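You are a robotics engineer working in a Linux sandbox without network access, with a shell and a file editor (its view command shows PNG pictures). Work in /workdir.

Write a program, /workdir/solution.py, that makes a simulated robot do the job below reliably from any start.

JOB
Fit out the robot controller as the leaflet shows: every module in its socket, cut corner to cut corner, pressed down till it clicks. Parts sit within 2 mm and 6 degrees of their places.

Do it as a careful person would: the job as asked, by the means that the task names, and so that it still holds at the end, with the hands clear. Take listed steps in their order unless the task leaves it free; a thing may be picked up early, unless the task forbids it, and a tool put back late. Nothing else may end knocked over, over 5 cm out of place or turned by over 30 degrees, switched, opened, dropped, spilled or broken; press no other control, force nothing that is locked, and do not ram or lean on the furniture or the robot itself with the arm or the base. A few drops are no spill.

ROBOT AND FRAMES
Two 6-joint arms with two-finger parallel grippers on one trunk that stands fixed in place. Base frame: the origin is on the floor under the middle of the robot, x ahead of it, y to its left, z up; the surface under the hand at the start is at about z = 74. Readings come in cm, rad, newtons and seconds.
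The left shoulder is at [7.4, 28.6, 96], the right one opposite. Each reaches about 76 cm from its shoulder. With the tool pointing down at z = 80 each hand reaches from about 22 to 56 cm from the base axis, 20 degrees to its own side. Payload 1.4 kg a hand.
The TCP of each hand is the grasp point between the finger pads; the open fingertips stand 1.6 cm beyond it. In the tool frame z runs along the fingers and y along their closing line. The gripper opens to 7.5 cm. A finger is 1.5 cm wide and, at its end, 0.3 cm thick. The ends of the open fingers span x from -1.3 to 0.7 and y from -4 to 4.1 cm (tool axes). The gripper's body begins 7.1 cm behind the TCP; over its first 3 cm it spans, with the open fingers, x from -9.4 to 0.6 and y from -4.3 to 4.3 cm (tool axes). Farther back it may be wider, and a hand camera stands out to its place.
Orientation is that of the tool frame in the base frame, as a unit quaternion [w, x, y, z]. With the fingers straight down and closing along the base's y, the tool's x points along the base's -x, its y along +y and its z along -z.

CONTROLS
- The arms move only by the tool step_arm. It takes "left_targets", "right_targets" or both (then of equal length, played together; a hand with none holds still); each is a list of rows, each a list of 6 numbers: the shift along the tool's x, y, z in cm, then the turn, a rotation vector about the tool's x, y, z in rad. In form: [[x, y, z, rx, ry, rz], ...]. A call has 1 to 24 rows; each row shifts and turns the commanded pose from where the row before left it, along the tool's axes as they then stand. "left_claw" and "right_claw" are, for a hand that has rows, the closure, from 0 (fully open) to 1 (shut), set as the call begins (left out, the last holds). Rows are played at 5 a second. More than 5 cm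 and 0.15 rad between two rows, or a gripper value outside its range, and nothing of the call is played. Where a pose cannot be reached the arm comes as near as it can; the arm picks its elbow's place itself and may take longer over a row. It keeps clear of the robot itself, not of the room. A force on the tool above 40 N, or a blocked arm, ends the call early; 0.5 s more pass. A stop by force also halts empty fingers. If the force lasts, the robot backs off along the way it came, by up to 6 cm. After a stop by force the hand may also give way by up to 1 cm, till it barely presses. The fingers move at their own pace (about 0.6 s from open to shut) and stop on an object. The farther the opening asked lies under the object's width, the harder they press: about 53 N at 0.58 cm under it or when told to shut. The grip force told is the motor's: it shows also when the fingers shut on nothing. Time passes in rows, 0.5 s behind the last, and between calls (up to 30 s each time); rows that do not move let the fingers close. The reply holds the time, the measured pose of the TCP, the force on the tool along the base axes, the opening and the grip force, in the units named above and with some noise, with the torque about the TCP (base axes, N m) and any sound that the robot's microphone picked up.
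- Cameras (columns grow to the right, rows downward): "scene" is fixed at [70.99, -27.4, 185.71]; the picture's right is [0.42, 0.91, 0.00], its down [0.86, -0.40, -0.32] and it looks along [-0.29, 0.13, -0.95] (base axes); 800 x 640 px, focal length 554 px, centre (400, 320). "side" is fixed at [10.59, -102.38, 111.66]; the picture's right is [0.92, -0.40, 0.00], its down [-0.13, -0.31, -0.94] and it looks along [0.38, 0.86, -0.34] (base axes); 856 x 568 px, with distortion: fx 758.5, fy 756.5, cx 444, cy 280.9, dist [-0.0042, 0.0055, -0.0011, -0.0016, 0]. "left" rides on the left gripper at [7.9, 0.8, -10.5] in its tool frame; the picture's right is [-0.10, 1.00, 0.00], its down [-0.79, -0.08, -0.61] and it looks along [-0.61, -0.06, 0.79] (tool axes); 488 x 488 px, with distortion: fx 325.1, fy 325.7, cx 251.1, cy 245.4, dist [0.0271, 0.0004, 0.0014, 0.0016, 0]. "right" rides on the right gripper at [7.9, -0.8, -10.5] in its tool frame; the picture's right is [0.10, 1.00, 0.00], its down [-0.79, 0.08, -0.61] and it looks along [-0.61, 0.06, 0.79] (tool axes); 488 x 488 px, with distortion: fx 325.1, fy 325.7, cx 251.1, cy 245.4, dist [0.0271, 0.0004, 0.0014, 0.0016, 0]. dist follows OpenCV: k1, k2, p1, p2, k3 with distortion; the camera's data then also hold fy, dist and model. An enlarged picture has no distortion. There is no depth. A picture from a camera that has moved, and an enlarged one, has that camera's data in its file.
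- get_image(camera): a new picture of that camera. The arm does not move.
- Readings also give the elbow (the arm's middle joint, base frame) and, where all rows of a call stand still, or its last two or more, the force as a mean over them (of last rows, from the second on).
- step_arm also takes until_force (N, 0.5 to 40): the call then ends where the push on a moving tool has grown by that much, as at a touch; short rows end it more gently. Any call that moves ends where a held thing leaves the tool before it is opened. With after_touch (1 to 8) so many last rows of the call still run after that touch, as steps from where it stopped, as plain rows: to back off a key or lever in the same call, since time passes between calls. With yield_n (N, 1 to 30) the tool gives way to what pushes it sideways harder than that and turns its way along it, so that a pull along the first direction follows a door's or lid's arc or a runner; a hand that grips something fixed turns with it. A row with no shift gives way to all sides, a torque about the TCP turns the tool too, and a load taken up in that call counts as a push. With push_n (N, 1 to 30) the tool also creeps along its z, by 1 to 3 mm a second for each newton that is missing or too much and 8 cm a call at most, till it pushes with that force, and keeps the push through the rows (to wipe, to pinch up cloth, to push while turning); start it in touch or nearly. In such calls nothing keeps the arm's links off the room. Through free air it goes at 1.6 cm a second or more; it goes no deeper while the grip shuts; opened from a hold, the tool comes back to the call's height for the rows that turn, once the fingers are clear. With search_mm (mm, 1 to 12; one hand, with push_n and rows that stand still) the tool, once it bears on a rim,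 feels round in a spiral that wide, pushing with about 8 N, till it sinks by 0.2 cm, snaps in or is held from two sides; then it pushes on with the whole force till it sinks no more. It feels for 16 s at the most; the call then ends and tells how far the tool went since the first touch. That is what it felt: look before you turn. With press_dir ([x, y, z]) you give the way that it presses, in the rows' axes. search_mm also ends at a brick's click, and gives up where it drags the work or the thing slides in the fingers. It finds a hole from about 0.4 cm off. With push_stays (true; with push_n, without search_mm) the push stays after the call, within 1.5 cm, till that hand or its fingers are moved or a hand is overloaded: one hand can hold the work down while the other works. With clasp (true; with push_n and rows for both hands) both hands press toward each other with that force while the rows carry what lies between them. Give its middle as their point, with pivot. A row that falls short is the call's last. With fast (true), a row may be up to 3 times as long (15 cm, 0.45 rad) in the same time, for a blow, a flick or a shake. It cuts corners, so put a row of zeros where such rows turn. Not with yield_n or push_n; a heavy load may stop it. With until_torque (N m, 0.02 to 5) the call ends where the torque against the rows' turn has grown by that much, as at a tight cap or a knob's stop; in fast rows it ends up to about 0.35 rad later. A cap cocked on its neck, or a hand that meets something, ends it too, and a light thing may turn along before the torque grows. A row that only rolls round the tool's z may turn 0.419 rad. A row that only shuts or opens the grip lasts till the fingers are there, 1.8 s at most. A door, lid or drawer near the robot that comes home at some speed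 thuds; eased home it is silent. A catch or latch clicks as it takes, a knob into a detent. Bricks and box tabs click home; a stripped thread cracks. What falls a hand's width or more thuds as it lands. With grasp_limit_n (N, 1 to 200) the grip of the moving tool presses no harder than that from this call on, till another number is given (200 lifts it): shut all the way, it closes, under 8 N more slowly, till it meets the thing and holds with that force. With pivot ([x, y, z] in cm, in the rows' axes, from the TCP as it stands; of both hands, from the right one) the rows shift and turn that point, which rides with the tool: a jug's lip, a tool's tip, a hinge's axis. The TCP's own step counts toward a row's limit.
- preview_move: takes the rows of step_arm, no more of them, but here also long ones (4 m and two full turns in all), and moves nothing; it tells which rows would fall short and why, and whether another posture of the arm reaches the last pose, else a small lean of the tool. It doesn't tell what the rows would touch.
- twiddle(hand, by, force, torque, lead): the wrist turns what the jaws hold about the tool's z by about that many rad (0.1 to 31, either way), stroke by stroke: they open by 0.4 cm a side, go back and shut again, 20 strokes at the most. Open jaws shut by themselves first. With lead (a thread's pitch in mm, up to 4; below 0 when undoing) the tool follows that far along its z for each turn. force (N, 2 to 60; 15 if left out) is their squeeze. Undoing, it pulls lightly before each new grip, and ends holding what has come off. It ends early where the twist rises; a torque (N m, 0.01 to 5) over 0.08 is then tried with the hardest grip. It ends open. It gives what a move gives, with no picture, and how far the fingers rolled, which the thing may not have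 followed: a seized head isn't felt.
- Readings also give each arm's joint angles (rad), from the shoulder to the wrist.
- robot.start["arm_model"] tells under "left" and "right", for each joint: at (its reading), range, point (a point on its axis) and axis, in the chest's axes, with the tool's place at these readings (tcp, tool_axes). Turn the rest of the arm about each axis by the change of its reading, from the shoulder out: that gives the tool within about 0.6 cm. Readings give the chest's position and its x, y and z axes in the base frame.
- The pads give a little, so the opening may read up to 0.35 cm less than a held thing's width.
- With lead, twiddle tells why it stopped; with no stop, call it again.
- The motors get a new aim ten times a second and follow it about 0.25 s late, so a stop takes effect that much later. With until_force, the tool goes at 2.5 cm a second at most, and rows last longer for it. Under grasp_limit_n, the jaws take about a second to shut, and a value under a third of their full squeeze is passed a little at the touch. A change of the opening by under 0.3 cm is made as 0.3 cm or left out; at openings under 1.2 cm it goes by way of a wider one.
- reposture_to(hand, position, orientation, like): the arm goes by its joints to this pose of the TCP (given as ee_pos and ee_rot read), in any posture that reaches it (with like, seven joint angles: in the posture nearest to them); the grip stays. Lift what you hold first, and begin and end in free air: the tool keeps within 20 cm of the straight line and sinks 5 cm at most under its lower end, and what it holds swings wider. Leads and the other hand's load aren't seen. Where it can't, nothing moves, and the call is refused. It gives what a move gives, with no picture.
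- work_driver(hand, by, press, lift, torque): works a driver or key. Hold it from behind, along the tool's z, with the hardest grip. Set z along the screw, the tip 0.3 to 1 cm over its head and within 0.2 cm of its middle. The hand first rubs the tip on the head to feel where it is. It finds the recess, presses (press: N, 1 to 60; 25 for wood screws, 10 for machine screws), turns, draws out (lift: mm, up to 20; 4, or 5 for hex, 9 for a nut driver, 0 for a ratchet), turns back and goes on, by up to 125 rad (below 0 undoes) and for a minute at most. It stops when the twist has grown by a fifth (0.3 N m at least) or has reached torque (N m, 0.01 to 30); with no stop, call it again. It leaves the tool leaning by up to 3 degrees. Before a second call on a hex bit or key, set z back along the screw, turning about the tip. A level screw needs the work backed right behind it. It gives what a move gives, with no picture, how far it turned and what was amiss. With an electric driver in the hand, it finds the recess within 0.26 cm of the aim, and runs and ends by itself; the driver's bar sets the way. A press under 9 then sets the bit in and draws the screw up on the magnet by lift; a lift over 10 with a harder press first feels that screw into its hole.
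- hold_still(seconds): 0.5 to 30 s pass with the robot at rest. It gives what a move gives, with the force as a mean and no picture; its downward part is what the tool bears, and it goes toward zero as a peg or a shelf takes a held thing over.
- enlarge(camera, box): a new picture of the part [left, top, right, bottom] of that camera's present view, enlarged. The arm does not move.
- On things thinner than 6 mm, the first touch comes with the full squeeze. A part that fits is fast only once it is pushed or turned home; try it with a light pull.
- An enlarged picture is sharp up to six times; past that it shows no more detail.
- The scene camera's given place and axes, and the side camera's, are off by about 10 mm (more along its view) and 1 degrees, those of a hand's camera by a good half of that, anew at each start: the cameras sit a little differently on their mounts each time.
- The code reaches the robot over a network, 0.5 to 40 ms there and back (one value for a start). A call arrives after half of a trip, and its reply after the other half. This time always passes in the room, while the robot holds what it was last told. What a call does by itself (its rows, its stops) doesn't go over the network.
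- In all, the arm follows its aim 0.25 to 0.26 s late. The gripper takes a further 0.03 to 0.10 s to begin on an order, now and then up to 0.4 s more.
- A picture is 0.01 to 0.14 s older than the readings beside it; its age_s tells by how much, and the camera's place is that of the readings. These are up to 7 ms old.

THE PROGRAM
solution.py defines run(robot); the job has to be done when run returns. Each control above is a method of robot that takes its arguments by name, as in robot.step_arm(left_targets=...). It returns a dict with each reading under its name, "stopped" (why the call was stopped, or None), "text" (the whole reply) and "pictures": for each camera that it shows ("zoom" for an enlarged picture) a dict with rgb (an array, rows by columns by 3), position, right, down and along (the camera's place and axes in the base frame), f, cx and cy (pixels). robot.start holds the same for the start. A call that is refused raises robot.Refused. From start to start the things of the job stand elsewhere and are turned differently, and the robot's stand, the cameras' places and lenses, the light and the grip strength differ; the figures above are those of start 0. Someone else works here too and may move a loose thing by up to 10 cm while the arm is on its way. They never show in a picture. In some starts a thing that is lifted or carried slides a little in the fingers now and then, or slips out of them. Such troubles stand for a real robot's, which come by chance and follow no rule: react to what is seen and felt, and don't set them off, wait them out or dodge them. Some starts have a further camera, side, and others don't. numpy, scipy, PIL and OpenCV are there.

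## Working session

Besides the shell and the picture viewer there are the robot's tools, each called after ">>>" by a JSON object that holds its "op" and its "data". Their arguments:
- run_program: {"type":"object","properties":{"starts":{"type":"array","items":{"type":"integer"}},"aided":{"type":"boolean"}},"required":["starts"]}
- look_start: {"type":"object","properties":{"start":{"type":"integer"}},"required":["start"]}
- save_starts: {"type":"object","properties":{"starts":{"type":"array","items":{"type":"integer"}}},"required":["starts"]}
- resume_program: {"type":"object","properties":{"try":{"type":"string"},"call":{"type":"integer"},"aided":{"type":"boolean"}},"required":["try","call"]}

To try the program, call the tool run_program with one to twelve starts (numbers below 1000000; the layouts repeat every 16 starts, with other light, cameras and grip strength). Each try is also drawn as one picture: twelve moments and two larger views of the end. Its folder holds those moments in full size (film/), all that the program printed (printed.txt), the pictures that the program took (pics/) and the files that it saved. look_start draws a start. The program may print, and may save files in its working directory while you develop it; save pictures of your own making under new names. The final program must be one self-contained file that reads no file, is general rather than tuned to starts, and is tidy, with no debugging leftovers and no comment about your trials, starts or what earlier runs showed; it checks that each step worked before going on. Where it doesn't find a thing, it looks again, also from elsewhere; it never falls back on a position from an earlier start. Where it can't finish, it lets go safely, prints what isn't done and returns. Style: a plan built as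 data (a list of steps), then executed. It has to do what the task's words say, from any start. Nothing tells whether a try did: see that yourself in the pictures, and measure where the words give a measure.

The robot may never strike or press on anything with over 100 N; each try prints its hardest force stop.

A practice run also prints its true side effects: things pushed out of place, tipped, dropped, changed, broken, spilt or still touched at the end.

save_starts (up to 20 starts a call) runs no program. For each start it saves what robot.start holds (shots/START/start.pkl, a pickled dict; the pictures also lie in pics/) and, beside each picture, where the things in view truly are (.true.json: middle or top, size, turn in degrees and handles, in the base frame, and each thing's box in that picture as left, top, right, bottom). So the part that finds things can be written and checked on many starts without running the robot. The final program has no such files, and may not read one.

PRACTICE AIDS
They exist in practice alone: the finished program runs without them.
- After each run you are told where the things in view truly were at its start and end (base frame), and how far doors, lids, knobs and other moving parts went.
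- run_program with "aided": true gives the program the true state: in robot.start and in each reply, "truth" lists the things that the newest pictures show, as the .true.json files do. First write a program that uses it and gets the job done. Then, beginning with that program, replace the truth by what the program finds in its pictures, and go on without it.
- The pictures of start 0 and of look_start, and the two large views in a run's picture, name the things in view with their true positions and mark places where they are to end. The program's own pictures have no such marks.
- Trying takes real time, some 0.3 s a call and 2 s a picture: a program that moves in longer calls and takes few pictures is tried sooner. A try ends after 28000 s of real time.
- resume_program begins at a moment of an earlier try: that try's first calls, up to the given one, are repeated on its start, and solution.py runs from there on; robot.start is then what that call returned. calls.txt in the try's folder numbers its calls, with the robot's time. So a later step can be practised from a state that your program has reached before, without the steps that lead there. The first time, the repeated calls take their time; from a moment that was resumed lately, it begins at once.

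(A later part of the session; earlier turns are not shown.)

```bash
cd /workdir; sed -n 620,1120p solution.py
```

```text
        return -(self.shape.corners @ pose[2, :3]).min()


PSU = Kind("power supply", (4.0, 7.2, 6.4), 0.6, "plain")
CPU = Kind("processor module", (2.0, 7.2, 6.4), 0.6, "plain")
LARGE_AMP = Kind("large amplifier", (2.6, 7.2, 7.0), 0.6, "plain", finned=True)
SMALL_AMP = Kind("small amplifier", (2.0, 6.0, 5.6), 0.6, "blue", finned=True)
RELAY = Kind("safety relay", (2.2, 3.6, 4.2), 0.6, "yellow")
FUSE = Kind("fuse carrier", (1.4, 2.8, 3.2), 0.49, "orange")
BATTERY = Kind("backup battery", (2.4, 2.4, 4.0), 0.6, "purple")
GREEN = Kind("green terminal block", (1.8, 2.7, 3.0), 0.5, "green")
RED = Kind("red terminal block", (1.8, 3.4, 3.0), 0.5, "red")
GREY = Kind("grey terminal block", (1.8, 4.2, 3.0), 0.5, "plain")

# The board's axes: x along its rows, y toward its back wall, the origin at the height of the sockets' rims.
BACK_ROW, FRONT_ROW = 3.74, -5.06
SOCKETS = {
    "PSU": (PSU, -15.0, BACK_ROW), "CPU": (CPU, -9.8, BACK_ROW),
    "J1": (LARGE_AMP, -5.3, BACK_ROW), "J2": (LARGE_AMP, -0.6, BACK_ROW), "J3": (LARGE_AMP, 4.1, BACK_ROW),
    "J4": (SMALL_AMP, 8.5, BACK_ROW), "J5": (SMALL_AMP, 12.6, BACK_ROW), "J6": (SMALL_AMP, 16.7, BACK_ROW),
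    "K1": (RELAY, -15.8, FRONT_ROW), "K2": (RELAY, -11.2, FRONT_ROW),
    "F1": (FUSE, -6.6, FRONT_ROW), "F2": (FUSE, -2.6, FRONT_ROW), "BAT": (BATTERY, 1.8, FRONT_ROW),
    "X1": (GREEN, 6.6, FRONT_ROW), "X2": (RED, 11.3, FRONT_ROW), "X3": (GREY, 16.0, FRONT_ROW),
}


def seat_of(socket):
    """The pose of a module that is home in this socket, in the board's axes."""
    kind, x, y = SOCKETS[socket]
    return shift((x, y, kind.size[2] / 2 - SOCKET_DEPTH))


class BoardModel:
    """The edges of the sockets: both sides of the light rim, and the feet of the walls."""

    RINGS = ((0.35, 0, -1, 1.0), (0.15, 0, 1, 1.0), (0.33, -SOCKET_DEPTH, -1, 0.5), (0.04, -SOCKET_DEPTH, 1, 0.5))

    def __init__(self):
        lines, notes = [], []
        for kind, x, y in SOCKETS.values():
            for ring, (grow, z, lighter, weight) in enumerate(self.RINGS):
                corners = outline(*kind.size[:2], kind.cut, grow) + (x, y, z)
                for a, b in zip(corners, np.roll(corners, -1, 0)):
                    outward = unit(np.cross(b - a, EZ))
                    lines.append((a, b, outward * lighter, weight))
                    notes.append((ring, *outward, x, y, *kind.size[:2] / 2))
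        self.all_marks = marks_along(lines, 0.6)
        self.notes = np.array(notes)[self.all_marks.lines]

    def marks(self, eye, focal):
        ring, outward, middle, half = self.notes[:, 0], self.notes[:, 1:4], self.notes[:, 4:6], self.notes[:, 6:]
        sight = eye - self.all_marks.points
        facing = np.sum(unit(sight) * outward, 1)
        at_rim = self.all_marks.points + sight * SOCKET_DEPTH / np.maximum(sight[:, 2:], 0.1)
        beyond = (np.abs(at_rim[:, :2] - middle) - half).max(1)
        clear = ((ring < 2) | ((ring == 2) & (facing > 0.2) & (beyond < 1.4))
                 | ((ring == 3) & (facing < -0.2) & (beyond < -0.1)))
        scale = focal / np.linalg.norm(sight, axis=1) * np.sqrt(1 - facing ** 2)
        return self.all_marks[clear & (scale > 5)]


BOARD = BoardModel()
BOARD_SOLIDS = (box((-19.7, -9.4, -RIM_HEIGHT), (19.7, 9.4, -SOCKET_DEPTH)),
                box((-17.4, -7.5, -SOCKET_DEPTH), (18.1, 7.7, 0)), box((-19.7, 8.8, -RIM_HEIGHT), (19.7, 9.4, 1.1)))


class LeafletModel:
    """The leaflet's outline. Its axes: the origin in the middle of its foot, x to its back, z up."""

    def __init__(self):
        slope = np.array([14.7, 0, 26.0])
        self.corners = np.array([21 * EY, -21 * EY, slope - 21 * EY, slope + 21 * EY])
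        self.solid = Solid(np.vstack([self.corners, self.corners * (0, 1.04, 0) + 19 * EX]))
        inward = (slope, EY, -slope, -EY)
        self.all_marks = marks_along([(a, b, unit(side), 1) for a, b, side in
                                      zip(self.corners, np.roll(self.corners, -1, 0), inward)], 1.0)

    def marks(self, eye, focal):
        return self.all_marks


LEAFLET = LeafletModel()

# The robot itself: the deck that carries the arms and juts over the table's edge, the mast and the shoulders.
DECK = box((-9, -44, 78.5), (16.8, 44, 86.5))
ROBOT_SOLIDS = (DECK, box((-9, -5, TABLE), (2, 5, 170)), box((0, -35, TABLE), (11, -25, 115)),
                box((0, 25, TABLE), (11, 35, 115)))


# ---------------------------------------------------------------- finding things in pictures

# Hue (degrees) and least strength of each colour, with the table as the reference for the light.
HUES = {"green": (-140, 0.46), "yellow": (-78, 0.33), "orange": (-39, 0.24), "red": (-2, 0.5), "purple": (63, 0.3),
        "blue": (122, 0.14)}
TABLE_TINT = -0.24 - 0.17j
UPRIGHT, LYING, ON_EDGE = np.eye(3), rot(-90 * DEG * EY), rot(-90 * DEG * EX)
FLAT_TURNS = [rot(yaw * DEG * EZ) @ face for face in (LYING, UPRIGHT, ON_EDGE) for yaw in range(0, 180, 6)]
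CUBE_TURNS = np.round(Rotation.create_group("O").as_matrix())


def table_colour(view):
    spots = grid(np.arange(24.0, 70), np.arange(-52.0, 52), [TABLE])
    colours = view.colours(view.project(spots[view.open_to(spots)])[:, None])[:, 0]
    red, green, blue = colours.T
    return np.median(colours[(green > 1.08 * red) & (green > blue) & (green < 1.7 * red)], 0)


def tints(view, table):
    """Each pixel's departure from grey as a complex number, and its brightness against the table."""
    logs = np.log(view.image + 10) - np.log(table + 10).astype(np.float32)
    return (logs[..., 0] - logs[..., 1]) + 1j * (logs[..., 2] - logs[..., 1]) + TABLE_TINT, logs.mean(-1)


def likeness(view, table, colour):
    """How well each pixel fits a colour, from 0 to 1."""
    tint, light = tints(view, table)
    if colour == "table":
        found = (np.abs(tint - TABLE_TINT) < 0.12) & (np.abs(light) < 0.7)
    elif colour == "paper":
        found = (np.abs(tint + 0.05j) < 0.15) & (light > 0.15)
    elif colour == "plain":
        found = np.clip((0.18 - np.abs(tint)) / 0.06, 0, 1)
    else:
        hue, least = HUES[colour]
        astray = np.abs(np.angle(tint * np.exp(-1j * hue * DEG))) / DEG
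        found = np.clip((24 - astray) / 8, 0, 1) * np.clip((np.abs(tint) - least) / 0.08 + 0.5, 0, 1)
    return found.astype(np.float32)


def slack_in(axes, pose, slack):
    """A covariance given along and about the axes of a frame, in the axes of pose."""
    carry = adjoint(inv(pose) @ axes)
    return carry @ np.diag(np.array(slack) ** 2) @ carry.T


def level_slack(pose, across, up, tilt, turn):
    return slack_in(shift(pose[:3, 3]), pose, (across, across, up, tilt, tilt, turn))


def resting(kind, turn, place):
    """The pose of a module that rests on the table."""
    pose = frame(turn, (place[0], place[1], 0))
    return shift((TABLE + kind.rise(pose)) * EZ) @ pose


def settled(kind, pose):
    """The nearest pose in which the module rests flat on the table."""
    axis = np.argmax(np.abs(pose[2, :3]))
    up = pose[:3, axis] * np.sign(pose[2, axis])
    return resting(kind, turn_onto(up, EZ) @ pose[:3, :3], pose[:3, 3])


def rests_flat(kind, pose):
    return np.abs(pose[2, :3]).max() > math.cos(3.5 * DEG) and pose[2, 3] - kind.rise(pose) < TABLE + 0.7


def reach_over(kind, pose, points, way=EZ):
    """How far points have to go along a way to be past a module."""
    return (apply(pose, kind.body.corners) @ way).max() - (points @ way).min()


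def top_at(kind, pose, spot):
    """The point of a module's top that lies over a spot."""
    normals, spot = kind.body.normals @ pose[:3, :3].T, np.array([spot[0], spot[1], 0])
    upward = normals[:, 2] > 0.01
    return spot + EZ * ((normals @ (pose[:3, 3] - spot) - kind.body.offsets)[upward] / normals[upward, 2]).min()


def onto_table(view, kind, pose, over=0.0):
    """Move a module along the line of sight till it rests on the table, or so many cm over it."""
    return frame(pose[:3, :3], view.on_level(view.project(pose[:3, 3]), TABLE + kind.rise(pose) + over))


def silhouette(view, solid, pose):
    return cv2.convexHull(view.project(apply(pose, solid.corners)).astype(np.float32))[:, 0]


def blot(image, view, solid, pose, margin):
    """Clear what a body covers in an image of a view, and margin cm around it."""
    corners = apply(inv(view.pose) @ pose, solid.corners)
    if corners[:, 2].min() > 2:
        rim = np.int32(np.clip(silhouette(view, solid, pose), -5000, 5000))
        cv2.fillConvexPoly(image, rim, 0)
        cv2.polylines(image, [rim], True, 0, max(1, round(2 * margin * view.f / corners[:, 2].mean())))


def peak(fitting, pixels, size):
    """The middle of the fullest patch, in an image with so many pixels to the cm."""
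    for width, least in ((0.8 * size, 0.5), (min(2.0, 0.8 * size), 0.4)):
        blurred = cv2.GaussianBlur(fitting, (0, 0), 0.35 * width * pixels)
        if blurred.max() > least:
            return np.array(cv2.minMaxLoc(blurred)[3], float)
    return None


def looks(view, kind, pose, fitting):
    """A bonus where the colour ends at the module's outline and the fins lie toward its head."""
    rim = silhouette(view, kind.body, pose)
    scale = view.f / np.linalg.norm(pose[:3, 3] - view.pose[:3, 3])
    sides = np.roll(rim, -1, 0) - rim
    along = rim + sides * np.linspace(0.1, 0.9, 7)[:, None, None]
    outward = unit(sides[:, ::-1] * (1, -1)) * 0.35 * scale
    lengths = np.linalg.norm(sides, axis=1)
    inner, outer = (np.average(view.colours(along + way * outward, fitting)[..., 0].mean(0), weights=lengths)
                    for way in (-1, 1))
    bonus = 0.2 * (inner - outer - 0.7)
    side = apply(inv(pose), view.pose[:3, 3])[0]
    if kind.finned and abs(side) > kind.size[0] / 2 + 2:
        strip = grid([np.sign(side) / 2], np.linspace(-0.3, 0.3, 7), np.linspace(0.26, 0.42, 12)) * kind.size
        head, foot = (np.log(view.colours(view.project(apply(pose, strip * (1, 1, end)))[:, None]).mean() + 10)
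                      for end in (1, -1))
        bonus += 0.4 * (np.clip(head - foot, -0.25, 0.25) - 0.25)
    return bonus


def recognise(view, table, kind, point, reach):
    """Scores and poses, the best first, for a module that rests on the table within reach cm of point."""
    pixels = view.f / np.linalg.norm(point - view.pose[:3, 3])
    guesses, rough = [onto_table(view, kind, frame(turn, point)) for turn in FLAT_TURNS], []
    for _, pose in slide_search(view, kind, guesses, reach * pixels)[:8]:
        rough += [other for other in alike(kind, pose) if all(apart(other, known)[1] > 14 for known in rough)]
    fitting, found = likeness(view, table, kind.colour), [(0.0, None)]
    for _, pose in slide_search(view, kind, [onto_table(view, kind, pose) for pose in rough], 0.8 * pixels)[:12]:
        pose = onto_table(view, kind, pose)
        fit = fit_edges([view], kind, pose, level_slack(pose, 1, 0.05, 0.003, 0.1), (8, 6, 4, 3, 2))
        usual = 0.05 * (pose[2, 0] > 0.9) + 0.025 * (pose[2, 2] > 0.9)
        if fit.count > 25:
            found.append((fit.support + looks(view, kind, fit.pose, fitting) + usual, settled(kind, fit.pose)))
    return sorted(found, key=lambda pair: -pair[0])


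def tumbled_turns(step=11.25):
    """All the ways in which a box may be turned, so many degrees apart."""
    turns = []
    for tilt in np.arange(0, 181, step) * DEG:
        for roll in np.linspace(0, 90, round(90 / step * math.sin(tilt)) + 1) * DEG:
            turns += [spin(2, yaw * DEG) @ spin(1, tilt) @ spin(2, roll) for yaw in np.arange(0, 360, step * 0.8)]
    return turns


def alike(kind, pose):
    """The poses in which a module takes up nearly the same room."""
    return [pose @ frame(turn) for turn in CUBE_TURNS if np.abs(np.abs(turn) @ kind.size - kind.size).max() < 0.9]


def distinct(found, count):
    """The best few of (score, pose) pairs that differ from each other."""
    kept = []
    for score, pose in sorted(found, key=lambda pair: -pair[0]):
        if len(kept) < count and all(max(np.divide(apart(pose, other), (1.5, 14))) > 1 for _, other in kept):
            kept.append((score, pose))
    return kept


def recognise_tumbled(view, table, kind, point, reach):
    """Scores and poses for a module that may lie at any slant, within reach cm of the line of sight to point."""
    far = np.linalg.norm(point - view.pose[:3, 3])
    places = slide_search(view, kind, frame(tumbled_turns(), point), reach * view.f / far)
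    fitting, found = likeness(view, table, kind.colour), []
    for _, pose in distinct(places[:400], 60):
        slack = slack_in(frame(view.pose[:3, :3], pose[:3, 3]), pose, [1, 1, 3] + [0.15] * 3)
        fit = fit_edges([view], kind, pose, slack, (14, 10, 8, 6, 4, 3, 2))
        if fit.count > 25:
            found.append((fit.support + looks(view, kind, fit.pose, fitting), fit.pose))
    return distinct(found, 10)


def label_bonus(view, kind, pose):
    """A bonus where a view shows print on the module's head; a loss where it shows none, or some on its foot."""
    eye = apply(inv(pose), view.pose[:3, 3])
    end = np.sign(eye[2])
    face = grid(np.linspace(-0.28, 0.2, 9), np.linspace(-0.3, 0.36, 25), [end / 2]) * kind.size
    points = apply(pose, face)
    if end * unit(eye - face.mean(0))[2] < 0.25 or view.open_to(points).mean() < 0.9:
        return 0.0
    shades = np.log(view.colours(view.project(points)[:, None]).mean(-1) + 14).reshape(25, 9)
    printed = np.clip((np.abs(np.diff(shades, 2, 0)).mean() - 0.04) / 0.1, 0, 1)
    return 0.45 * printed - 0.3 if end > 0 else -0.15 * printed


def judge(views, kind, pose):
    """How well close views bear a pose out, each with some play for its camera; and their mean fit."""
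    fits = [fit_edges([view], kind, pose, [0.4] * 3 + [0.02] * 3, (16, 12, 8, 6, 4, 3, 2)) for view in views]
    merit = sum((fit.support - 0.35) * fit.count / 150 + label_bonus(view, kind, fit.pose)
                for view, fit in zip(views, fits))
    counts, supports = np.array([(fit.count + 1, fit.support + 1e-3) for fit in fits]).T
    mean = np.average([six_of(inv(pose) @ fit.pose) for fit in fits], 0, counts * supports ** 2)
    return merit, Fit(pose @ motion(mean), np.average(supports, 0, counts))


def shows_way_round(view, kind, pose):
    """Whether a view tells a module's pose from those in which it would look much the same."""
    others = [shift((kind.rise(other) - kind.rise(pose)) * EZ) @ other
              for other in alike(kind, pose) if apart(other, pose)[1] > 1]
    return judge([view], kind, pose)[0] > max(judge([view], kind, other)[0] for other in others) + 0.03


def best_verdict(views, kind, guesses):
    """The merit and the fit of the pose near any of the guesses that the views bear out best."""
    places = []
    for view in views:
        pixels = view.f / np.linalg.norm(guesses[0][:3, 3] - view.pose[:3, 3])
        places += distinct(slide_search(view, kind, guesses, 2 * pixels)[:400], 5)
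    joined = [fit_edges(views, kind, pose, [1.5] * 3 + [0.15] * 3, (20, 14, 10, 7, 5)).pose for _, pose in places]
    rough = distinct([(merit, fit.pose) for merit, fit in (judge(views, kind, pose) for pose in joined)], 3)
    verdicts = [judge(views, kind, judge(views, kind, other)[1].pose)
                for _, pose in rough for other in alike(kind, pose)]
    return max(verdicts, key=lambda verdict: verdict[0], default=(-np.inf, Fit(guesses[0])))


def identify(views, kind, guesses):
    """The fit of a module in close views from several sides. If no guess holds, all other turns are tried."""
    best = best_verdict(views, kind, guesses)
    place = best[1].pose[:3, 3]
    for others in ([resting(kind, turn, place) for turn in FLAT_TURNS], frame(tumbled_turns(), place)):
        if best[1].support < 0.8:
            best = max(best, best_verdict(views, kind, others), key=lambda verdict: verdict[0])
    return best[1]


def board_guesses(view, table):
    """Poses where something of the board's size covers the table, the likeliest first."""
    bare = cv2.blur(likeness(view, table, "table"), (5, 5))
    inner = np.array([(x, y, -1) for x in np.linspace(-18.5, 18.5, 13) for y in (-8, -4, 0, 4, 8)])
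    outer = np.array([(x, y, -2) for x in np.linspace(-18, 18, 9) for y in (-11, 12)]
                     + [(x, y, -2) for x in (-21.5, 21.5) for y in np.linspace(-8, 8, 9)])
    spots = grid(np.arange(34.0, 66), np.arange(-30.0, 31), [TABLE + RIM_HEIGHT])[:, None]
    found = []
    for yaw in np.arange(-135, -44, 3):
        turn = rot(yaw * DEG * EZ)
        around, on = (view.colours(view.project(spots + points @ turn.T), bare).mean((1, 2))
                      for points in (outer, inner))
        found.append(((around - on).max(), frame(turn, spots[(around - on).argmax(), 0])))
    guesses = []
    for _, pose in sorted(found, key=lambda pair: -pair[0]):
        if all(apart(pose, other)[1] > 8 for other in guesses):
            guesses.append(pose)
    return guesses[:3]


def find_board(views, guesses, reach, slack):
    """The best fit of the board near any of several poses."""
    places = slide_search(views[0], BOARD, guesses, reach, keep=2)[:6]
    fits = [fit_edges(views, BOARD, pose, slack, (8, 8, 6, 4, 3, 2, 2)) for _, pose in places]
    return max(fits, key=lambda fit: fit.support, default=Fit(guesses[0]))


def find_leaflet(view, table, board):
    paper = cv2.blur(likeness(view, table, "paper"), (5, 5))
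    marks = LEAFLET.all_marks[::3]
    spots = grid(board[0, 3] + np.arange(8.0, 40), board[1, 3] + np.arange(-36.0, 37), [TABLE])[:, None]
    best = (0.0, None)
    for yaw in np.arange(-45, 46, 3):
        turn = rot(yaw * DEG * EZ)
        inner, outer = (view.project(spots + (marks.points + way * marks.sides) @ turn.T) for way in (0.9, -0.9))
        score = ((view.colours(inner, paper) - view.colours(outer, paper))[..., 0] * view.inside(inner)).mean(1)
        if score.max() > best[0]:
            best = (score.max(), frame(turn, spots[score.argmax(), 0]))
    if best[0] < 0.2:
        return None
    return fit_edges([view], LEAFLET, best[1], (1, 1, 0.01, 0.001, 0.001, 0.05), (8, 6, 4, 3)).pose


def find_table(view, table):
    """The table's edges, as lines (outward normal, offset) in the base frame."""
    mask = cv2.morphologyEx(likeness(view, table, "table").astype(np.uint8), cv2.MORPH_OPEN, np.ones((5, 5)))
    _, labels, stats, _ = cv2.connectedComponentsWithStats(mask)
    large = 1 + np.flatnonzero(stats[1:, cv2.CC_STAT_AREA] > 0.1 * stats[1:, cv2.CC_STAT_AREA].max())
    rim = cv2.convexHull(cv2.findNonZero(np.isin(labels, large).astype(np.uint8)))[:, 0]
    return ConvexHull(view.on_level(rim, TABLE)[:, :2]).equations


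def find_fingers(views, opening):
    """Where the fingers are in the tool's axes as they are read; the views are posed in those axes."""
    model, slack, fits = FingerModel(opening), (1, 1, 1, 0.006, 0.006, 0.006), []
    for view in views:
        sight = unit(np.array([FRONT, 0, TIP]) - view.pose[:3, 3])
        places = slide_search(view, model, [shift(sight * depth) for depth in np.arange(-2.4, 2.5, 0.2)], 55)
        fits.append(fit_edges(views, model, places[0][1], slack, (8, 6, 4, 3, 2, 2), np.eye(4)))
    return max(fits, key=lambda fit: fit.support)


# ---------------------------------------------------------------- free space


class Relief:
    """The height of everything that stands on the table, in layers grown by several margins."""

    CELL, LOW, SHAPE = 0.2, np.array([-20.0, -90.0]), (600, 900)
    FINE, COARSE, WIDE, LINKS = range(4)
    MARGINS = ((0.25, 0.1), (1.1, 0.45), (2.6, 1.8), (5.5, 5.0))

    def __init__(self, things=(), under=None):
        self.layers = (np.stack([np.full(self.SHAPE, TABLE + up, np.float32) for _, up in self.MARGINS])
                       if under is None else under.layers.copy())
        for solid, pose in things:
            self.add(solid, pose)

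    def add(self, solid, pose):
        normals = solid.normals @ pose[:3, :3].T
        corners = apply(pose, solid.corners)
        for layer, (out, up) in zip(self.layers, self.MARGINS):
            low, high = self.cells(corners.min(0) - out), self.cells(corners.max(0) + out) + 1
            x, y = (self.LOW[k] + np.arange(low[k], high[k]) * self.CELL for k in (0, 1))
            top, foot = np.full((len(x), len(y)), corners[:, 2].max() + up), -np.inf
            for (nx, ny, nz), offset in zip(normals, solid.offsets - normals @ pose[:3, 3]):
                room = out * math.hypot(nx, ny) + up * abs(nz) - offset - nx * x[:, None] - ny * y
                if nz > 1e-4:
                    top = np.minimum(top, room / nz)
                else:
                    foot = np.maximum(foot, room / min(nz, -1e-4))
            window = layer[low[0]:high[0], low[1]:high[1]]
            np.maximum(window, np.where(top >= foot, top, 0), out=window, casting="unsafe")

    def cells(self, points):
        return np.clip(np.rint((points[..., :2] - self.LOW) / self.CELL).astype(int), 0, np.array(self.SHAPE) - 1)

    def room(self, layer, points):
        """The least height of a set of points (last axis but one) over a layer."""
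        cells = self.cells(points)
        return (points[..., 2] - self.layers[layer][cells[..., 0], cells[..., 1]]).min(-1)

    def rooms(self, layer, points, spots):
        """The same for several sets of points, each shifted to each of several spots."""
        strides = (self.SHAPE[1], 1)
        cells = (np.rint(points[..., :2] / self.CELL).astype(int) @ strides)[..., None] + self.cells(spots) @ strides
        return (points[..., 2:].astype(np.float32) - self.layers[layer].take(cells, mode="clip")).min(-2)

    def hand_room(self, tools, opening):
        return np.minimum(self.room(self.FINE, apply(tools, finger_points(opening))),
                          self.room(self.COARSE, apply(tools, body_points(opening))))

    def arm_room(self, hand, joints):
        links = link_frames(hand, joints)
        centres = [links[3] @ (6.5, 0, -7.4, 1), links[4] @ (0, 0, 0, 1), links[5] @ (0, 0, -5, 1)]
        return self.room(self.LINKS, np.stack(centres, -2)[..., :3])


def find_way(kinematics, relief, start, goal, points):
    """Joint readings from start to goal, and for each whether it is in the open: straight up, across, straight down.

    points outline the hand and its load in the tool's axes.
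    """
    def readings(poses):
        return kinematics.allowed(kinematics.joints(poses, STRAIGHTEST))

    def rising(pose, extra):
        lift = max(0.0, 0.3 - relief.room(Relief.WIDE, apply(pose, points))) + extra
        return readings(shift(np.linspace(0, min(lift, 30), int(lift) + 2)[:, None] * EZ) @ pose)

    part = np.linspace(0, 1, 60)[1:-1, None]
    for extra, pull in ((0, 0), (2, 0), (4, 0), (7, 0), (4, 7), (11, 0), (9, 8), (7, 15), (15, 10), (15, 20)):
        up, down = rising(start, extra), rising(goal, extra)[::-1]
        across = up[-1] * (1 - part) + down[0] * part
        if pull:
            poses = kinematics.tool(across)
            inward = unit((SHOULDER[kinematics.hand] - poses[:, :3, 3]) * (1, 1, 0))
            across = readings(shift(inward * pull * np.sin(part * math.pi)) @ poses)
        way = np.vstack([up, across, down])
        if (relief.room(Relief.WIDE, apply(kinematics.tool(across), points)).min() > -0.3
                and relief.arm_room(kinematics.hand, across).min() > -1 and np.abs(np.diff(way, axis=0)).max() < 0.3):
            return way, np.repeat([False, True, False], [len(up), len(across), len(down)])
    return None


# ---------------------------------------------------------------- choosing grasps and places

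PAD = np.array([(x, 0, z) for z in np.arange(-1.9, TIP, 0.2) for x in np.arange(-2.9, FRONT, 0.2)
                if x > np.interp(-z, -FINGER[:, 0], FINGER[:, 1])])
TIP_CORNERS = np.array([(FRONT, 0, TIP), (-0.4, 0, TIP)])
APPROACHES = [quarter + angle for quarter in (0, 90, 180, 270)
              for angle in (0, 10, 20, 30, 35, 40, 45, 50, 55, 60, 70, 80)]
TABLE_GAP, SOCKET_GAP = 1.2, 0.7
MOVE_COST = 4.0


class Grasps:
    """Ways to hold a module, as poses of the tool in the module's axes."""

    def __init__(self, kind, poses):
        poses = np.array(poses)
        widths = np.round(np.abs(poses[:, :3, 1])) @ kind.size
        pads = apply(poses, PAD)
        sides = poses[:, None, :3, 1] * (widths[:, None, None] / 2 - 0.03)
        touch = np.minimum(kind.body.gap(pads + sides) < 0, kind.body.gap(pads - sides) < 0)
        areas = touch.sum(1) * 0.04 + 1e-6
        self.kind, self.poses = kind, poses
        self.middles = np.sum(pads * touch[..., None], 1) * 0.04 / areas[:, None]
        self.costs = (np.where(areas > 0.3, 0.8 / areas, 9) + np.clip(2 * (widths + 1.0 - WIDEST), 0, None)
                      + np.linalg.norm(self.middles, axis=1) * kind.size.prod() / 400)
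        self.points = {gap: [apply(poses, np.array([points(min(width + gap, WIDEST)) for width in widths]))
                             for points in (finger_points, body_points)] for gap in (TABLE_GAP, SOCKET_GAP)}

    def holding(self, hands, relief, pose, spots=None, gap=TABLE_GAP, least=0.0):
        """What it costs each hand to hold the module so, at pose, shifted to each spot: [hand, grasp, spot]."""
        if spots is None:
            spots = np.round(pose[None, :3, 3] * (1, 1, 0))
            pose = shift(-spots[0]) @ pose
        costs = np.full((len(hands), len(self.poses), len(spots)), np.inf, np.float32)
        tools = pose @ self.poses
        fingers, body = (apply(pose, points) for points in self.points[gap])
```

```bash
cd /workdir; sed -n 1120,1640p solution.py
```

```text
        fingers, body = (apply(pose, points) for points in self.points[gap])
        which = np.flatnonzero((np.abs(tools[:, 2, 1]) < 0.6) & (tools[:, 2, 2] < -0.3)
                               & (body[..., 2].min(1) > TABLE + 0.4))
        room = relief.rooms(Relief.COARSE, body[which], spots)
        grasp, spot = np.nonzero((room > least) & (relief.rooms(Relief.FINE, fingers[which], spots) > 0))
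        crowding = 0.6 * np.clip(1 - room[grasp, spot] / 1.5, 0, 1) + 4 * np.abs(tools[which[grasp], 2, 1])
        tools = tools[which[grasp]]
        tools[:, :3, 3] += spots[spot]
        for index, hand in enumerate(hands):
            near = np.flatnonzero(np.linalg.norm(tools[:, :2, 3] - SHOULDER[hand.name][:2], axis=1) < 75)
            joints = hand.kinematics.joints(tools[near], rough=True)
            cost = hand.kinematics.strain(joints, least * 5 * DEG) + hand.dislike(tools[near])
            near, joints, cost = (each[np.isfinite(cost)] for each in (near, joints, cost))
            above = hand.kinematics.joints(shift(3 * EZ) @ tools[near], rough=True)
            clear = np.isfinite(hand.kinematics.strain(above, -2 * DEG)) & (relief.arm_room(hand.name, joints) > 0)
            costs[index, which[grasp[near]], spot[near]] = np.where(clear, cost + crowding[near], np.inf)
        return costs

    def seating(self, hands, relief, seat):
        """What it costs each hand to press the module home, held so: [hand, grasp]."""
        tilts = np.arccos(np.clip(-self.poses[:, 2, 2], -1, 1))
        costs = self.holding(hands, relief, seat, gap=SOCKET_GAP)[..., 0] + (tilts / (30 * DEG)) ** 2
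        return np.where(tilts < 46 * DEG, costs + np.linalg.norm(self.middles[:, :2], axis=1), np.inf)


@functools.cache
def grasps_of(kind):
    half, poses = kind.size / 2, []
    for axis, sign, angle, variant in itertools.product(range(3), (1, -1), APPROACHES, (0, 1)):
        across, along = [each for each in np.eye(3) if not each[axis]]
        way = math.cos(angle * DEG) * across + math.sin(angle * DEG) * along
        turn = np.column_stack([np.cross(sign * np.eye(3)[axis], way), sign * np.eye(3)[axis], way])
        if axis == 0:
            spot, beyond = (half[2] - (1.4, 0.9)[variant]) * EZ, (1.5, 1.0)[variant]
        else:
            spot, beyond = -variant * np.sign(round(way @ along, 6)) * min(2.0, half @ along - 0.9) * along, 1.5
        low, high = 0.2 - half + (SOCKET_DEPTH + 0.1) * EZ * (axis == 0), half - 0.2
        pose = frame(turn, spot + (beyond - TIP) * way - 0.1 * turn[:, 0])
        corners, steep = apply(pose, TIP_CORNERS), np.abs(way) > 0.3
        over = ((corners - np.where(way > 0, high, low))[:, steep] / way[steep]).max()
        entry = ((spot + np.sign(way) * half)[steep] / way[steep]).min()
        poses.append(shift(-max(0.0, over, entry + beyond - 3.3) * way) @ pose)
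    return Grasps(kind, poses)


class Routes:
    """The cheapest ways to bring a module to its seat, setting it down on the way as often as it takes."""

    def __init__(self, grasps, hands, relief, direct, spots, drawbacks, present):
        self.grasps, self.hands, self.spots, self.direct = grasps, hands, spots, direct
        faces = [UPRIGHT, LYING, ON_EDGE]
        faces += [present] * all(face[2] @ present[2] < 0.9 for face in faces)
        self.turns = [resting(grasps.kind, rot(yaw * DEG * EZ) @ face, (0, 0))
                      for face in faces for yaw in range(0, 360, 30)]
        self.holds = np.full(self.direct.shape + (len(self.turns), len(spots)), np.inf, np.float32)
        for index, turn in enumerate(self.turns):
            footprint = apply(turn, grasps.kind.skin) * (1, 1, 0) + TABLE * EZ
            free = np.flatnonzero(relief.rooms(Relief.WIDE, footprint, spots) > -2)
            self.holds[:, :, index, free] = grasps.holding(hands, relief, turn, spots[free], least=0.25)
        self.extra = drawbacks + 0.4 * np.array([abs(turn[2, 1]) for turn in self.turns])[:, None]
        self.onward = self.direct
        for _ in range(4):
            self.values = (self.holds + self.taking()[..., None, None].astype(np.float32)).min((0, 1))
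            self.onward = np.minimum(self.direct, self.setting_down().min((2, 3)))

    def taking(self):
        """What it costs from here on, once a hand takes the module by a grasp."""
        return self.onward + self.grasps.costs + MOVE_COST

    def setting_down(self, dead_end=np.inf):
        """What it costs from here on, once the module is set down: [hand, grasp, turn, spot]."""
        return self.holds + (np.minimum(self.values, dead_end) + self.extra).astype(np.float32)

    def place(self, costs):
        turn, spot = np.unravel_index(costs.argmin(), costs.shape)
        return shift(self.spots[spot]) @ self.turns[turn]


@dataclass
class Carry:
    """Take a part by a grasp and bring it to a pose on the table, or into a socket."""
    part: object
    hand: object
    grasp: np.ndarray
    place: np.ndarray = None
    socket: str = ""


@dataclass
class Drag:
    """Pull a part over the table with the shut fingertips on its top."""
    part: object
    hand: object
    touch: np.ndarray
    vector: np.ndarray


@dataclass
class Tamp:
    """Press a part that stands in its socket home with the shut fingertips."""
    part: object
    hand: object
    touch: np.ndarray


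def touches(hand, point):
    """Poses of the tool in which the tip of the shut fingers is at a point, each with a cost for its slant."""
    out = point - SHOULDER[hand.name]
    for swing, tilt, roll in itertools.product((0, -30, 30, -60, 60), (0, 15, 30, 42, 52, 60), (0, 90, -90)):
        touch = tool_pose(None, math.atan2(out[1], out[0]) / DEG + swing, tilt, 0, roll)
        tip = apply(touch, TIP_CORNERS)
        yield shift(point - tip[tip[:, 2] < tip[:, 2].min() + 0.05].mean(0)) @ touch, tilt / 60


def plan_drag(part, routes, relief, inset):
    """The drag after which the part is easiest to take, or at least nearer; None if there is none."""
    kind, hands, middle = part.kind, routes.hands, part.pose[:3, 3]
    vectors = np.array([far * np.array([math.cos(a), math.sin(a), 0]) for far in (4, 7, 11, 16, 22)
                        for a in np.arange(24) * 15 * DEG])
    skin = apply(part.pose, kind.skin)
    core = skin - 0.45 * unit((skin - middle) * (1, 1, 0))
    core = core[relief.room(Relief.FINE, core[:, None]) > -0.5]
    if len(core):
        sweep = np.linspace(0, 1, 16)[1:, None, None, None] * vectors[:, None]
        vectors = vectors[relief.room(Relief.FINE, core + sweep).min(0) > -0.5]
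    vectors = vectors[inset(middle + vectors) > 5]
    if not len(vectors):
        return None
    ends, here = middle * (1, 1, 0) + vectors, shift(-middle * (1, 1, 0)) @ settled(kind, part.pose)
    ease = [(routes.grasps.holding(hands, relief, frame(rot(yaw * DEG * EZ)) @ here, ends, least=0.25)
             + routes.taking()[..., None]).min((0, 1)) for yaw in (-20, 0, 20)]
    reach = np.min([np.linalg.norm(ends[:, :2] - SHOULDER[name][:2], axis=1) for name in HANDS], 0)
    costs = np.minimum(ease, 30 + 0.3 * np.abs(reach - 42)).mean(0) + 0.12 * np.linalg.norm(vectors, axis=1)
    best, spread = (np.inf, None), kind.size[np.abs(here[2, :3]) < 0.7].min() / 2 - 0.7
    for hand, (inward, ahead) in itertools.product(hands, ((0, 0), (1, 0), (0, 1))):
        aside = max(spread, 0) * (inward * unit((SHOULDER[hand.name] - middle) * (1, 1, 0)) + ahead * EX)
        for touch, slant in touches(hand, top_at(kind, part.pose, middle + aside)):
            tools = shift(np.linspace(0, 1, 7)[:, None, None] * vectors) @ touch
            effort = hand.kinematics.strain(hand.kinematics.joints(tools, rough=True), -2 * DEG).max(0)
            if np.isfinite(effort).any():
                effort += hand.dislike(touch) + 0.6 * np.linalg.norm(aside) + slant
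                total = np.where(relief.hand_room(tools, 0).min(0) > 0.3, costs + effort, np.inf)
                if total.min() < best[0]:
                    best = (total.min(), Drag(part, hand, inv(part.pose) @ touch, vectors[total.argmin()]))
    return best[1]


class Planner:
    """Says what to do next to get a part into a socket."""

    def __init__(self, cell):
        self.cell, self.hands, self.can_wait = cell, list(cell.hands.values()), []

    def spots(self, clear_of=()):
        """Places to set a part down, each with a cost for being far from the board or near the table's edge."""
        board = self.cell.board[:3, 3]
        spots = grid(np.arange(23.0, board[0] + 8, 3), np.arange(-57.0, 58, 3), [0])
        spots = spots[self.cell.inset(spots) > 7]
        for part in clear_of:
            spots = spots[np.linalg.norm(spots[:, :2] - part.pose[:2, 3], axis=1) > 19]
        brink = np.clip(19 - self.cell.inset(spots), 0, None)
        return spots, 0.02 * np.linalg.norm(spots[:, :2] - board[:2], axis=1) + 0.04 * brink ** 2

    def next_socket(self, kind):
        return next(name for name in self.cell.empty() if SOCKETS[name][0] is kind)

    def filled(self, *without):
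        """The relief as it will be with the board full."""
        return Relief([(SOCKETS[name][0].body, self.cell.seat(name)) for name in self.cell.empty()],
                      self.cell.relief(*without))

    def routes(self, part, clear_of=(), grasps=None, later=False):
        grasps, relief = grasps or grasps_of(part.kind), self.cell.relief(part)
        direct = grasps.seating(self.hands, relief, self.cell.seat(self.next_socket(part.kind)))
        return Routes(grasps, self.hands, self.filled(part) if later else relief, direct,
                      *self.spots(clear_of), settled(part.kind, part.pose)[:3, :3])

    def starts(self, part, relief):
        """The cost of each grasp where the part now is. From under the robot's deck it cannot be lifted."""
        costs = grasps_of(part.kind).holding(self.hands, relief, part.pose)[..., 0]
        return costs + (np.inf if self.cell.under_deck(part) else 0)

    def filling(self, socket):
        """The next action for a socket; None once it is filled."""
        for part in self.cell.parts:
            if part.socket == socket:
                return None if part.home or part.tamps > 3 else self.tamping(part)
        kind, seat = SOCKETS[socket][0], self.cell.seat(socket)
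        grasps, options = grasps_of(kind), []
        for part in self.cell.loose():
            if part.kind is kind:
                relief = self.cell.relief(part)
                starts = self.starts(part, relief)
                options.append((part, starts, starts + grasps.costs + grasps.seating(self.hands, relief, seat)))
        if not options:
            raise Deadlock(f"no {kind.name} is found")
        part, starts, direct = min(options, key=lambda option: (option[2].min(), option[1].min()))
        if direct.min() > 8:
            routes = self.routes(part)
            totals = starts + routes.taking() - MOVE_COST
            if not np.isfinite(totals.min()):
                if action := self.freeing(part, routes):
                    return action
                self.cell.parts.remove(part)
                raise Deadlock(f"the {kind.name} is out of reach")
            if totals.min() < direct.min() - 0.5:
                hand, grasp = np.unravel_index(totals.argmin(), totals.shape)
                place = routes.place(routes.setting_down()[hand, grasp])
                return Carry(part, self.hands[hand], grasps.poses[grasp], place)
        hand, grasp = np.unravel_index(direct.argmin(), direct.shape)
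        return Carry(part, self.hands[hand], grasps.poses[grasp], socket=socket)

    def tamping(self, part):
        relief, options = self.cell.relief(part), []
        for hand in self.hands:
            for touch, slant in touches(hand, apply(part.pose, part.kind.size[2] / 2 * EZ)):
                if relief.hand_room(touch, 0) > 0.3:
                    effort = hand.kinematics.strain(hand.kinematics.joints(touch)) + hand.dislike(touch)
                    options.append((effort + 3 * slant, hand, inv(part.pose) @ touch))
        cost, hand, touch = min(options, key=lambda option: option[0], default=(np.inf, None, None))
        if not np.isfinite(cost):
            raise Trouble(f"no finger reaches the top of the {part.kind.name}")
        return Tamp(part, hand, touch)

    def tidying(self):
        """An action for a part that lies on or against something, or that the filled board would put out of reach."""
        def place_on_board(part):
            return apply(inv(self.cell.board), part.pose[:3, 3])

        for part in sorted(self.cell.loose(), key=lambda part: -abs(place_on_board(part)[0])):
            (x, y, _), flat = place_on_board(part), rests_flat(part.kind, part.pose)
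            if part in self.can_wait or (flat and (y < 0 or abs(x) > 30)):
                continue
            routes = self.routes(part, later=True)
            if flat and (self.starts(part, self.filled(part)) + routes.taking()).min() < 3 * MOVE_COST + 8:
                self.can_wait.append(part)
            elif action := self.aside(part, routes) or self.freeing(part, routes):
                return action
        return None

    def aside(self, part, routes):
        """Take a part to where it is best placed for its own turn; None if it cannot be taken."""
        places = routes.setting_down(40)
        totals = self.starts(part, self.cell.relief(part)) + routes.grasps.costs + places.min((2, 3))
        if not np.isfinite(totals.min()):
            return None
        hand, grasp = np.unravel_index(totals.argmin(), totals.shape)
        return Carry(part, self.hands[hand], routes.grasps.poses[grasp], routes.place(places[hand, grasp]))

    def unloading(self, hand):
        """Where to set down what a hand holds."""
        kind, held = hand.load
        routes = self.routes(Part(kind, hand.tool @ held), grasps=Grasps(kind, [*grasps_of(kind).poses, inv(held)]))
        places = routes.setting_down(40)[self.hands.index(hand), -1]
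        if not np.isfinite(places.min()):
            raise Trouble(f"there is no place for the {kind.name}")
        return routes.place(places)

    def freeing(self, part, routes):
        """No grasp leads on from where the part is: clear a neighbour away or drag the part, if either can be done."""
        drag = plan_drag(part, routes, self.cell.relief(part), self.cell.inset)
        distances = {other: apart(other.pose, part.pose)[0] for other in self.cell.loose() if other is not part}
        others = sorted((other for other in distances if distances[other] < 18), key=distances.get)
        helpful = [other for other in others
                   if np.isfinite((self.starts(part, self.cell.relief(part, other)) + routes.taking()).min())]
        for other in helpful + ([] if drag else others):
            action = self.aside(other, self.routes(other, [part], later=True))
            if action:
                return action
        for other in others:
            drag = drag or plan_drag(other, self.routes(other, [part]), self.cell.relief(other), self.cell.inset)
        return drag


# ---------------------------------------------------------------- driving one arm


class Trouble(Exception):
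    """A step did not go as planned."""


class Deadlock(Trouble):
    """As things are seen to lie, no action leads on."""


class Hand:
    """One arm with its gripper and camera.

    aim is the commanded pose and read the pose that the motors report; tool is where the fingers truly are.
    trail is how far each joint last stayed behind its aim in free air. clicks counts the clicks heard in its moves.
    shunned lists the poses of the tool in which something went wrong.
    """

    def __init__(self, robot, name):
        self.robot, self.name, self.kinematics = robot, name, Kinematics(name)
        self.take(robot.start)
        self.aim = self.read
        self.lens = View(robot.start["pictures"][name])
        self.told_mount = self.mount = inv(self.read) @ self.lens.pose
        self.load, self.trail, self.clicks, self.shunned = None, np.zeros(6), 0, []

    def take(self, reply):
        w, x, y, z = reply[self.name + "_ee_rot"]
        self.read = frame(Rotation.from_quat((x, y, z, w)).as_matrix(), reply[self.name + "_ee_pos"])
        self.opening = reply[self.name + "_opening"]

    @property
    def joints(self):
        return inverse(self.name, self.read)

    @property
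    def tool(self):
        return self.kinematics.tool(self.joints)

    def reading_at(self, pose):
        return forward(self.name, self.kinematics.joints(pose, STRAIGHTEST))

    def failure(self, text, pose=None):
        """Shun a pose, or the present one; gives the trouble to raise."""
        self.shunned.append(self.tool if pose is None else pose)
        return Trouble(text)

    def dislike(self, tools):
        """A cost for poses of the tool that are like a shunned one."""
        cost = np.zeros(tools.shape[:-2])
        for pose in self.shunned:
            near = np.linalg.norm((tools[..., :3, 3] - pose[:3, 3]) * (1, 1, 0.25), axis=-1) < 3
            cost += 2.0 * (near & (np.sum(tools[..., :3, :3] * pose[:3, :3], (-1, -2)) > 2.92))
        return cost

    def play(self, aims, gape=None):
        """Command a row for each of up to 24 poses; tells why the arm stopped short, if it did."""
        order = {self.name + "_targets": [six_of(inv(a) @ b).tolist() for a, b in zip([self.aim] + list(aims), aims)]}
        if gape is not None:
            order[self.name + "_claw"] = 1 - min(gape, WIDEST) / WIDEST
        try:
            reply = self.robot.step_arm(**order)
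        except self.robot.Refused as refusal:
            raise Trouble(f"a move of the {self.name} arm is refused: {refusal}") from refusal
        self.take(reply)
        lines = reply["text"].splitlines()
        self.clicks += any(line.startswith("heard") and ("snap" in line or "click" in line) for line in lines)
        stop = reply["stopped"] or next((line for line in lines if "out of reach" in line), None)
        self.aim = self.read if stop else aims[-1]
        return stop

    def follow(self, aims, paces, gape=None):
        """Go through closely spaced poses, at so many cm a row, with a gentle start and end."""
        aims = [self.aim] + list(aims)
        lengths = [max(far / pace, turn / (2.0 * pace), 1e-6)
                   for (far, turn), pace in zip(map(apart, aims, aims[1:]), np.broadcast_to(paces, len(aims) - 1))]
        passed = np.concatenate([[0], np.cumsum(lengths)])
        calls = math.ceil(passed[-1] / 20)
        for call in range(calls):
            length = passed[-1] / calls
            speeds = np.array([0.5] + [1.0] * math.ceil(length - 1.3) + [0.55, 0.25] if length > 1 else [1.0])
            places = np.interp((call + np.cumsum(speeds) / speeds.sum()) * length, passed, np.arange(len(aims)))
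            before = np.minimum(places.astype(int), len(aims) - 2)
            stop = self.play([between(aims[i], aims[i + 1], place - i) for i, place in zip(before, places)], gape)
            if stop and "left the tool" in stop:
                raise Trouble(f"a module has slipped out of the {self.name} hand")
            if stop:
                raise self.failure(f"the {self.name} arm was stopped on its way", aims[-1])

    def grip(self, gape):
        self.play([self.aim] * 2, gape)

    def outline(self, gape):
        points = [finger_points(gape), body_points(gape)]
        return np.vstack(points + ([apply(self.load[1], self.load[0].skin)] if self.load else []))

    def travel(self, goal, relief, gape=None):
        """Go to a pose by a way that clears everything."""
        aimed = inverse(self.name, self.aim)
        start = self.kinematics.tool(aimed - self.bearing(aimed))
        found = find_way(self.kinematics, relief, start, goal, self.outline(max(self.opening, gape or 0)))
        if found is None:
            raise self.failure(f"the {self.name} arm finds no free way", goal)
        way, in_open = found
        aims = self.kinematics.allowed(way + self.bearing(way))
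        aims[:, 2] = np.maximum(aims[:, 2], FOREARM_RISE + 5 * DEG)
        self.follow(forward(self.name, aims), np.where(in_open, 3.8, 2.0), gape)
        self.arrive(way[-1])

    def arrive(self, joints):
        """Make sure that the arm has come near these readings, in free air."""
        wanted, aim = forward(self.name, joints), self.aim
        for mend in (lambda: self.play([self.aim] * 2), lambda: self.aim_anew(aim), lambda: self.play([self.aim] * 4)):
            far, turn = apart(self.read, wanted)
            if (far < 0.8 and turn < 2) or far > 6 or turn > 15:
                break
            mend()
        far, turn = apart(self.read, wanted)
        if far > 1.5 or turn > 3.5:
            self.aim_anew(self.read)
            raise self.failure(f"the {self.name} arm does not get to its place", self.kinematics.tool(joints))

    def aim_anew(self, pose):
        """Command a near pose outright, since after a stop the aim is known only roughly."""
        x, y, z, w = Rotation.from_matrix(pose[:3, :3]).as_quat().tolist()
        try:
            self.take(self.robot.reposture_to(hand=self.name, position=pose[:3, 3].tolist(), orientation=[w, x, y, z],
                                              like=np.insert(inverse(self.name, pose), 2, 0).tolist()))
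        except self.robot.Refused:
            return
        self.aim = pose

    def slide(self, vector, pace=1.0, gape=None):
        """Shift the tool truly by a vector, keeping what the aim is ahead of the reading."""
        tool = self.kinematics.tool(inverse(self.name, self.aim))
        parts = np.linspace(0, 1, int(np.linalg.norm(vector)) + 2)[1:, None]
        self.follow(self.reading_at(shift(parts * vector) @ tool), pace, gape)

    def lag(self):
        """How far the tool stays above its aim."""
        return self.read[2, 3] - self.aim[2, 3]

    def sink(self, goal, within=1.0, point=(0, 0, TIP), step=0.35):
        """Go down to a pose in short steps, steering a point of the tool by the readings to within so many cm.

        Ends early where the tool bears on something. Gives how far it stays above the pose.
        """
        wanted, point, stalls = self.reading_at(goal), np.array([*point, 1]), 0
        free = self.lag()
        for _ in range(40):
            miss = ((wanted - self.read) @ point)[:3]
            across, level = np.linalg.norm(miss[:2]), miss[2] > -0.1
            steady = across < within * (1 + 0.2 * stalls) and apart(wanted, self.read)[1] < 0.8 + 0.2 * stalls
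            if (level and steady) or self.lag() > free + 1.4:
                break
            stalls += level
            down = np.clip(miss[2], -step if across < 0.3 else -step / 3, 0)
            mend = between(self.read, shift(-miss[2] * EZ) @ wanted, 0.9 if across > 0.2 else 0.7) @ inv(self.read)
            self.follow([shift(down * EZ) @ mend @ self.aim], 1.0)
            free = min(free, self.lag())
        self.trail = inverse(self.name, self.aim) - self.joints
        return -miss[2]

    def touch_down(self, most, step=0.3):
        """Go on down till the tool bears on something, and ease off; tells whether it met anything."""
        free = self.lag()
        for _ in range(math.ceil(most / step)):
            self.slide(-step * EZ)
            free = min(free, self.lag())
            if self.lag() > free + 0.55:
                self.slide((self.lag() - free - 0.15) * EZ)
                return True
        return False

    def straining(self, joints, point, force):
        """The aim's lead in each of the soft joints with which a point of the tool pushes with a force."""
        links = link_frames(self.name, joints)
        axes, origins = joint_screws(self.name, links)
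        lead = np.cross(axes, ((links[-1] @ (*point, 1))[..., None, :3] - origins) / 100) @ force / JOINT_STIFFNESS
        return lead * min(1.0, 0.56 / max(np.abs(lead).max(), 1e-9))

    def bearing(self, joints):
        """The lead that bears the load's weight."""
        return self.straining(joints, self.load[1][:3, 3], self.load[0].weight * EZ) if self.load else 0.0

    def softness(self, pose, point):
        """How far (cm) the aim has to lead for each newton of a downward push."""
        joints = self.kinematics.joints(pose, STRAIGHTEST)
        lead = self.straining(joints, point, -EZ)
        return max(apart(forward(self.name, joints), forward(self.name, joints + lead))[0], 34 * np.abs(lead).max())

    def push(self, point, stages):
        """In one call go through stages: poses of the tool, each with the force with which a point of it pushes."""
        goals = [inverse(self.name, self.aim)]
        for pose, force in stages:
            joints = self.kinematics.joints(pose, STRAIGHTEST)
            goal = joints + self.trail + self.straining(joints, point, force)
            goal[2] = max(goal[2], FOREARM_RISE + 5 * DEG)
            goals.append(np.clip(goal, JOINT_LOW + DEG, JOINT_HIGH - DEG))
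        ends = forward(self.name, np.array(goals))
        lengths = np.array([max(far, turn / 1.7, 0.01) for far, turn in map(apart, ends, ends[1:])])
        choices = np.ceil(lengths / np.arange(1.5, 4.7, 0.1)[:, None])
        counts = next((counts for counts in choices if counts.sum() < 24), None)
        if counts is None:
            raise self.failure(f"the {self.name} arm cannot push so far")
        way = [np.linspace(a, b, int(count) + 1)[1:] for a, b, count in zip(goals, goals[1:], counts)]
        return self.play(list(forward(self.name, np.vstack(way + goals[-1:]))))

    def picture(self, box=None):
        """A view from the hand's camera, posed as well as the arm is known."""
        if box is None:
            picture = self.robot.get_image(camera=self.name)["pictures"][self.name]
        else:
            picture = self.robot.enlarge(camera=self.name, box=box)["pictures"]["zoom"]
        self.read = camera_pose(picture) @ inv(self.told_mount)
        return self.pose_view(View(picture))

    def close_up(self, point, half):
        return self.picture(zoom_box(self.pose_view(self.lens), point, half))

    def pose_view(self, view):
        view.pose = self.tool @ self.mount
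        view.blockers = gripper_blockers(self.tool, self.opening)
        return view

    def learn(self, board, fit):
        """The board, which stands at board, was seen at fit.pose: correct the arm's model."""
        carry = adjoint(inv(self.tool) @ fit.pose)
        self.kinematics.learn(self.joints, board @ inv(fit.pose) @ self.tool, carry @ fit.spread @ carry.T)


def tool_pose(place, bearing=0.0, tilt=0.0, lean=0.0, roll=0.0):
    """The tool tilted outward along a bearing, then leant and rolled; degrees."""
    turn = rot(bearing * DEG * EZ) @ rot(-tilt * DEG * EY) @ rot(lean * DEG * EX) @ rot(roll * DEG * EZ)
    return frame(turn @ DOWN, place)


# ---------------------------------------------------------------- what is known of the workplace

# The room that modules may take up whose places are not known.
UNSEEN = (box((18, -80, TABLE), (85, 80, TABLE + 9)), np.eye(4))
# The line of sight, in the tool's axes, that passes clear of the fingers.
SIGHT = unit(np.array([-0.36, 0, 0.93]))


@dataclass(eq=False)
```

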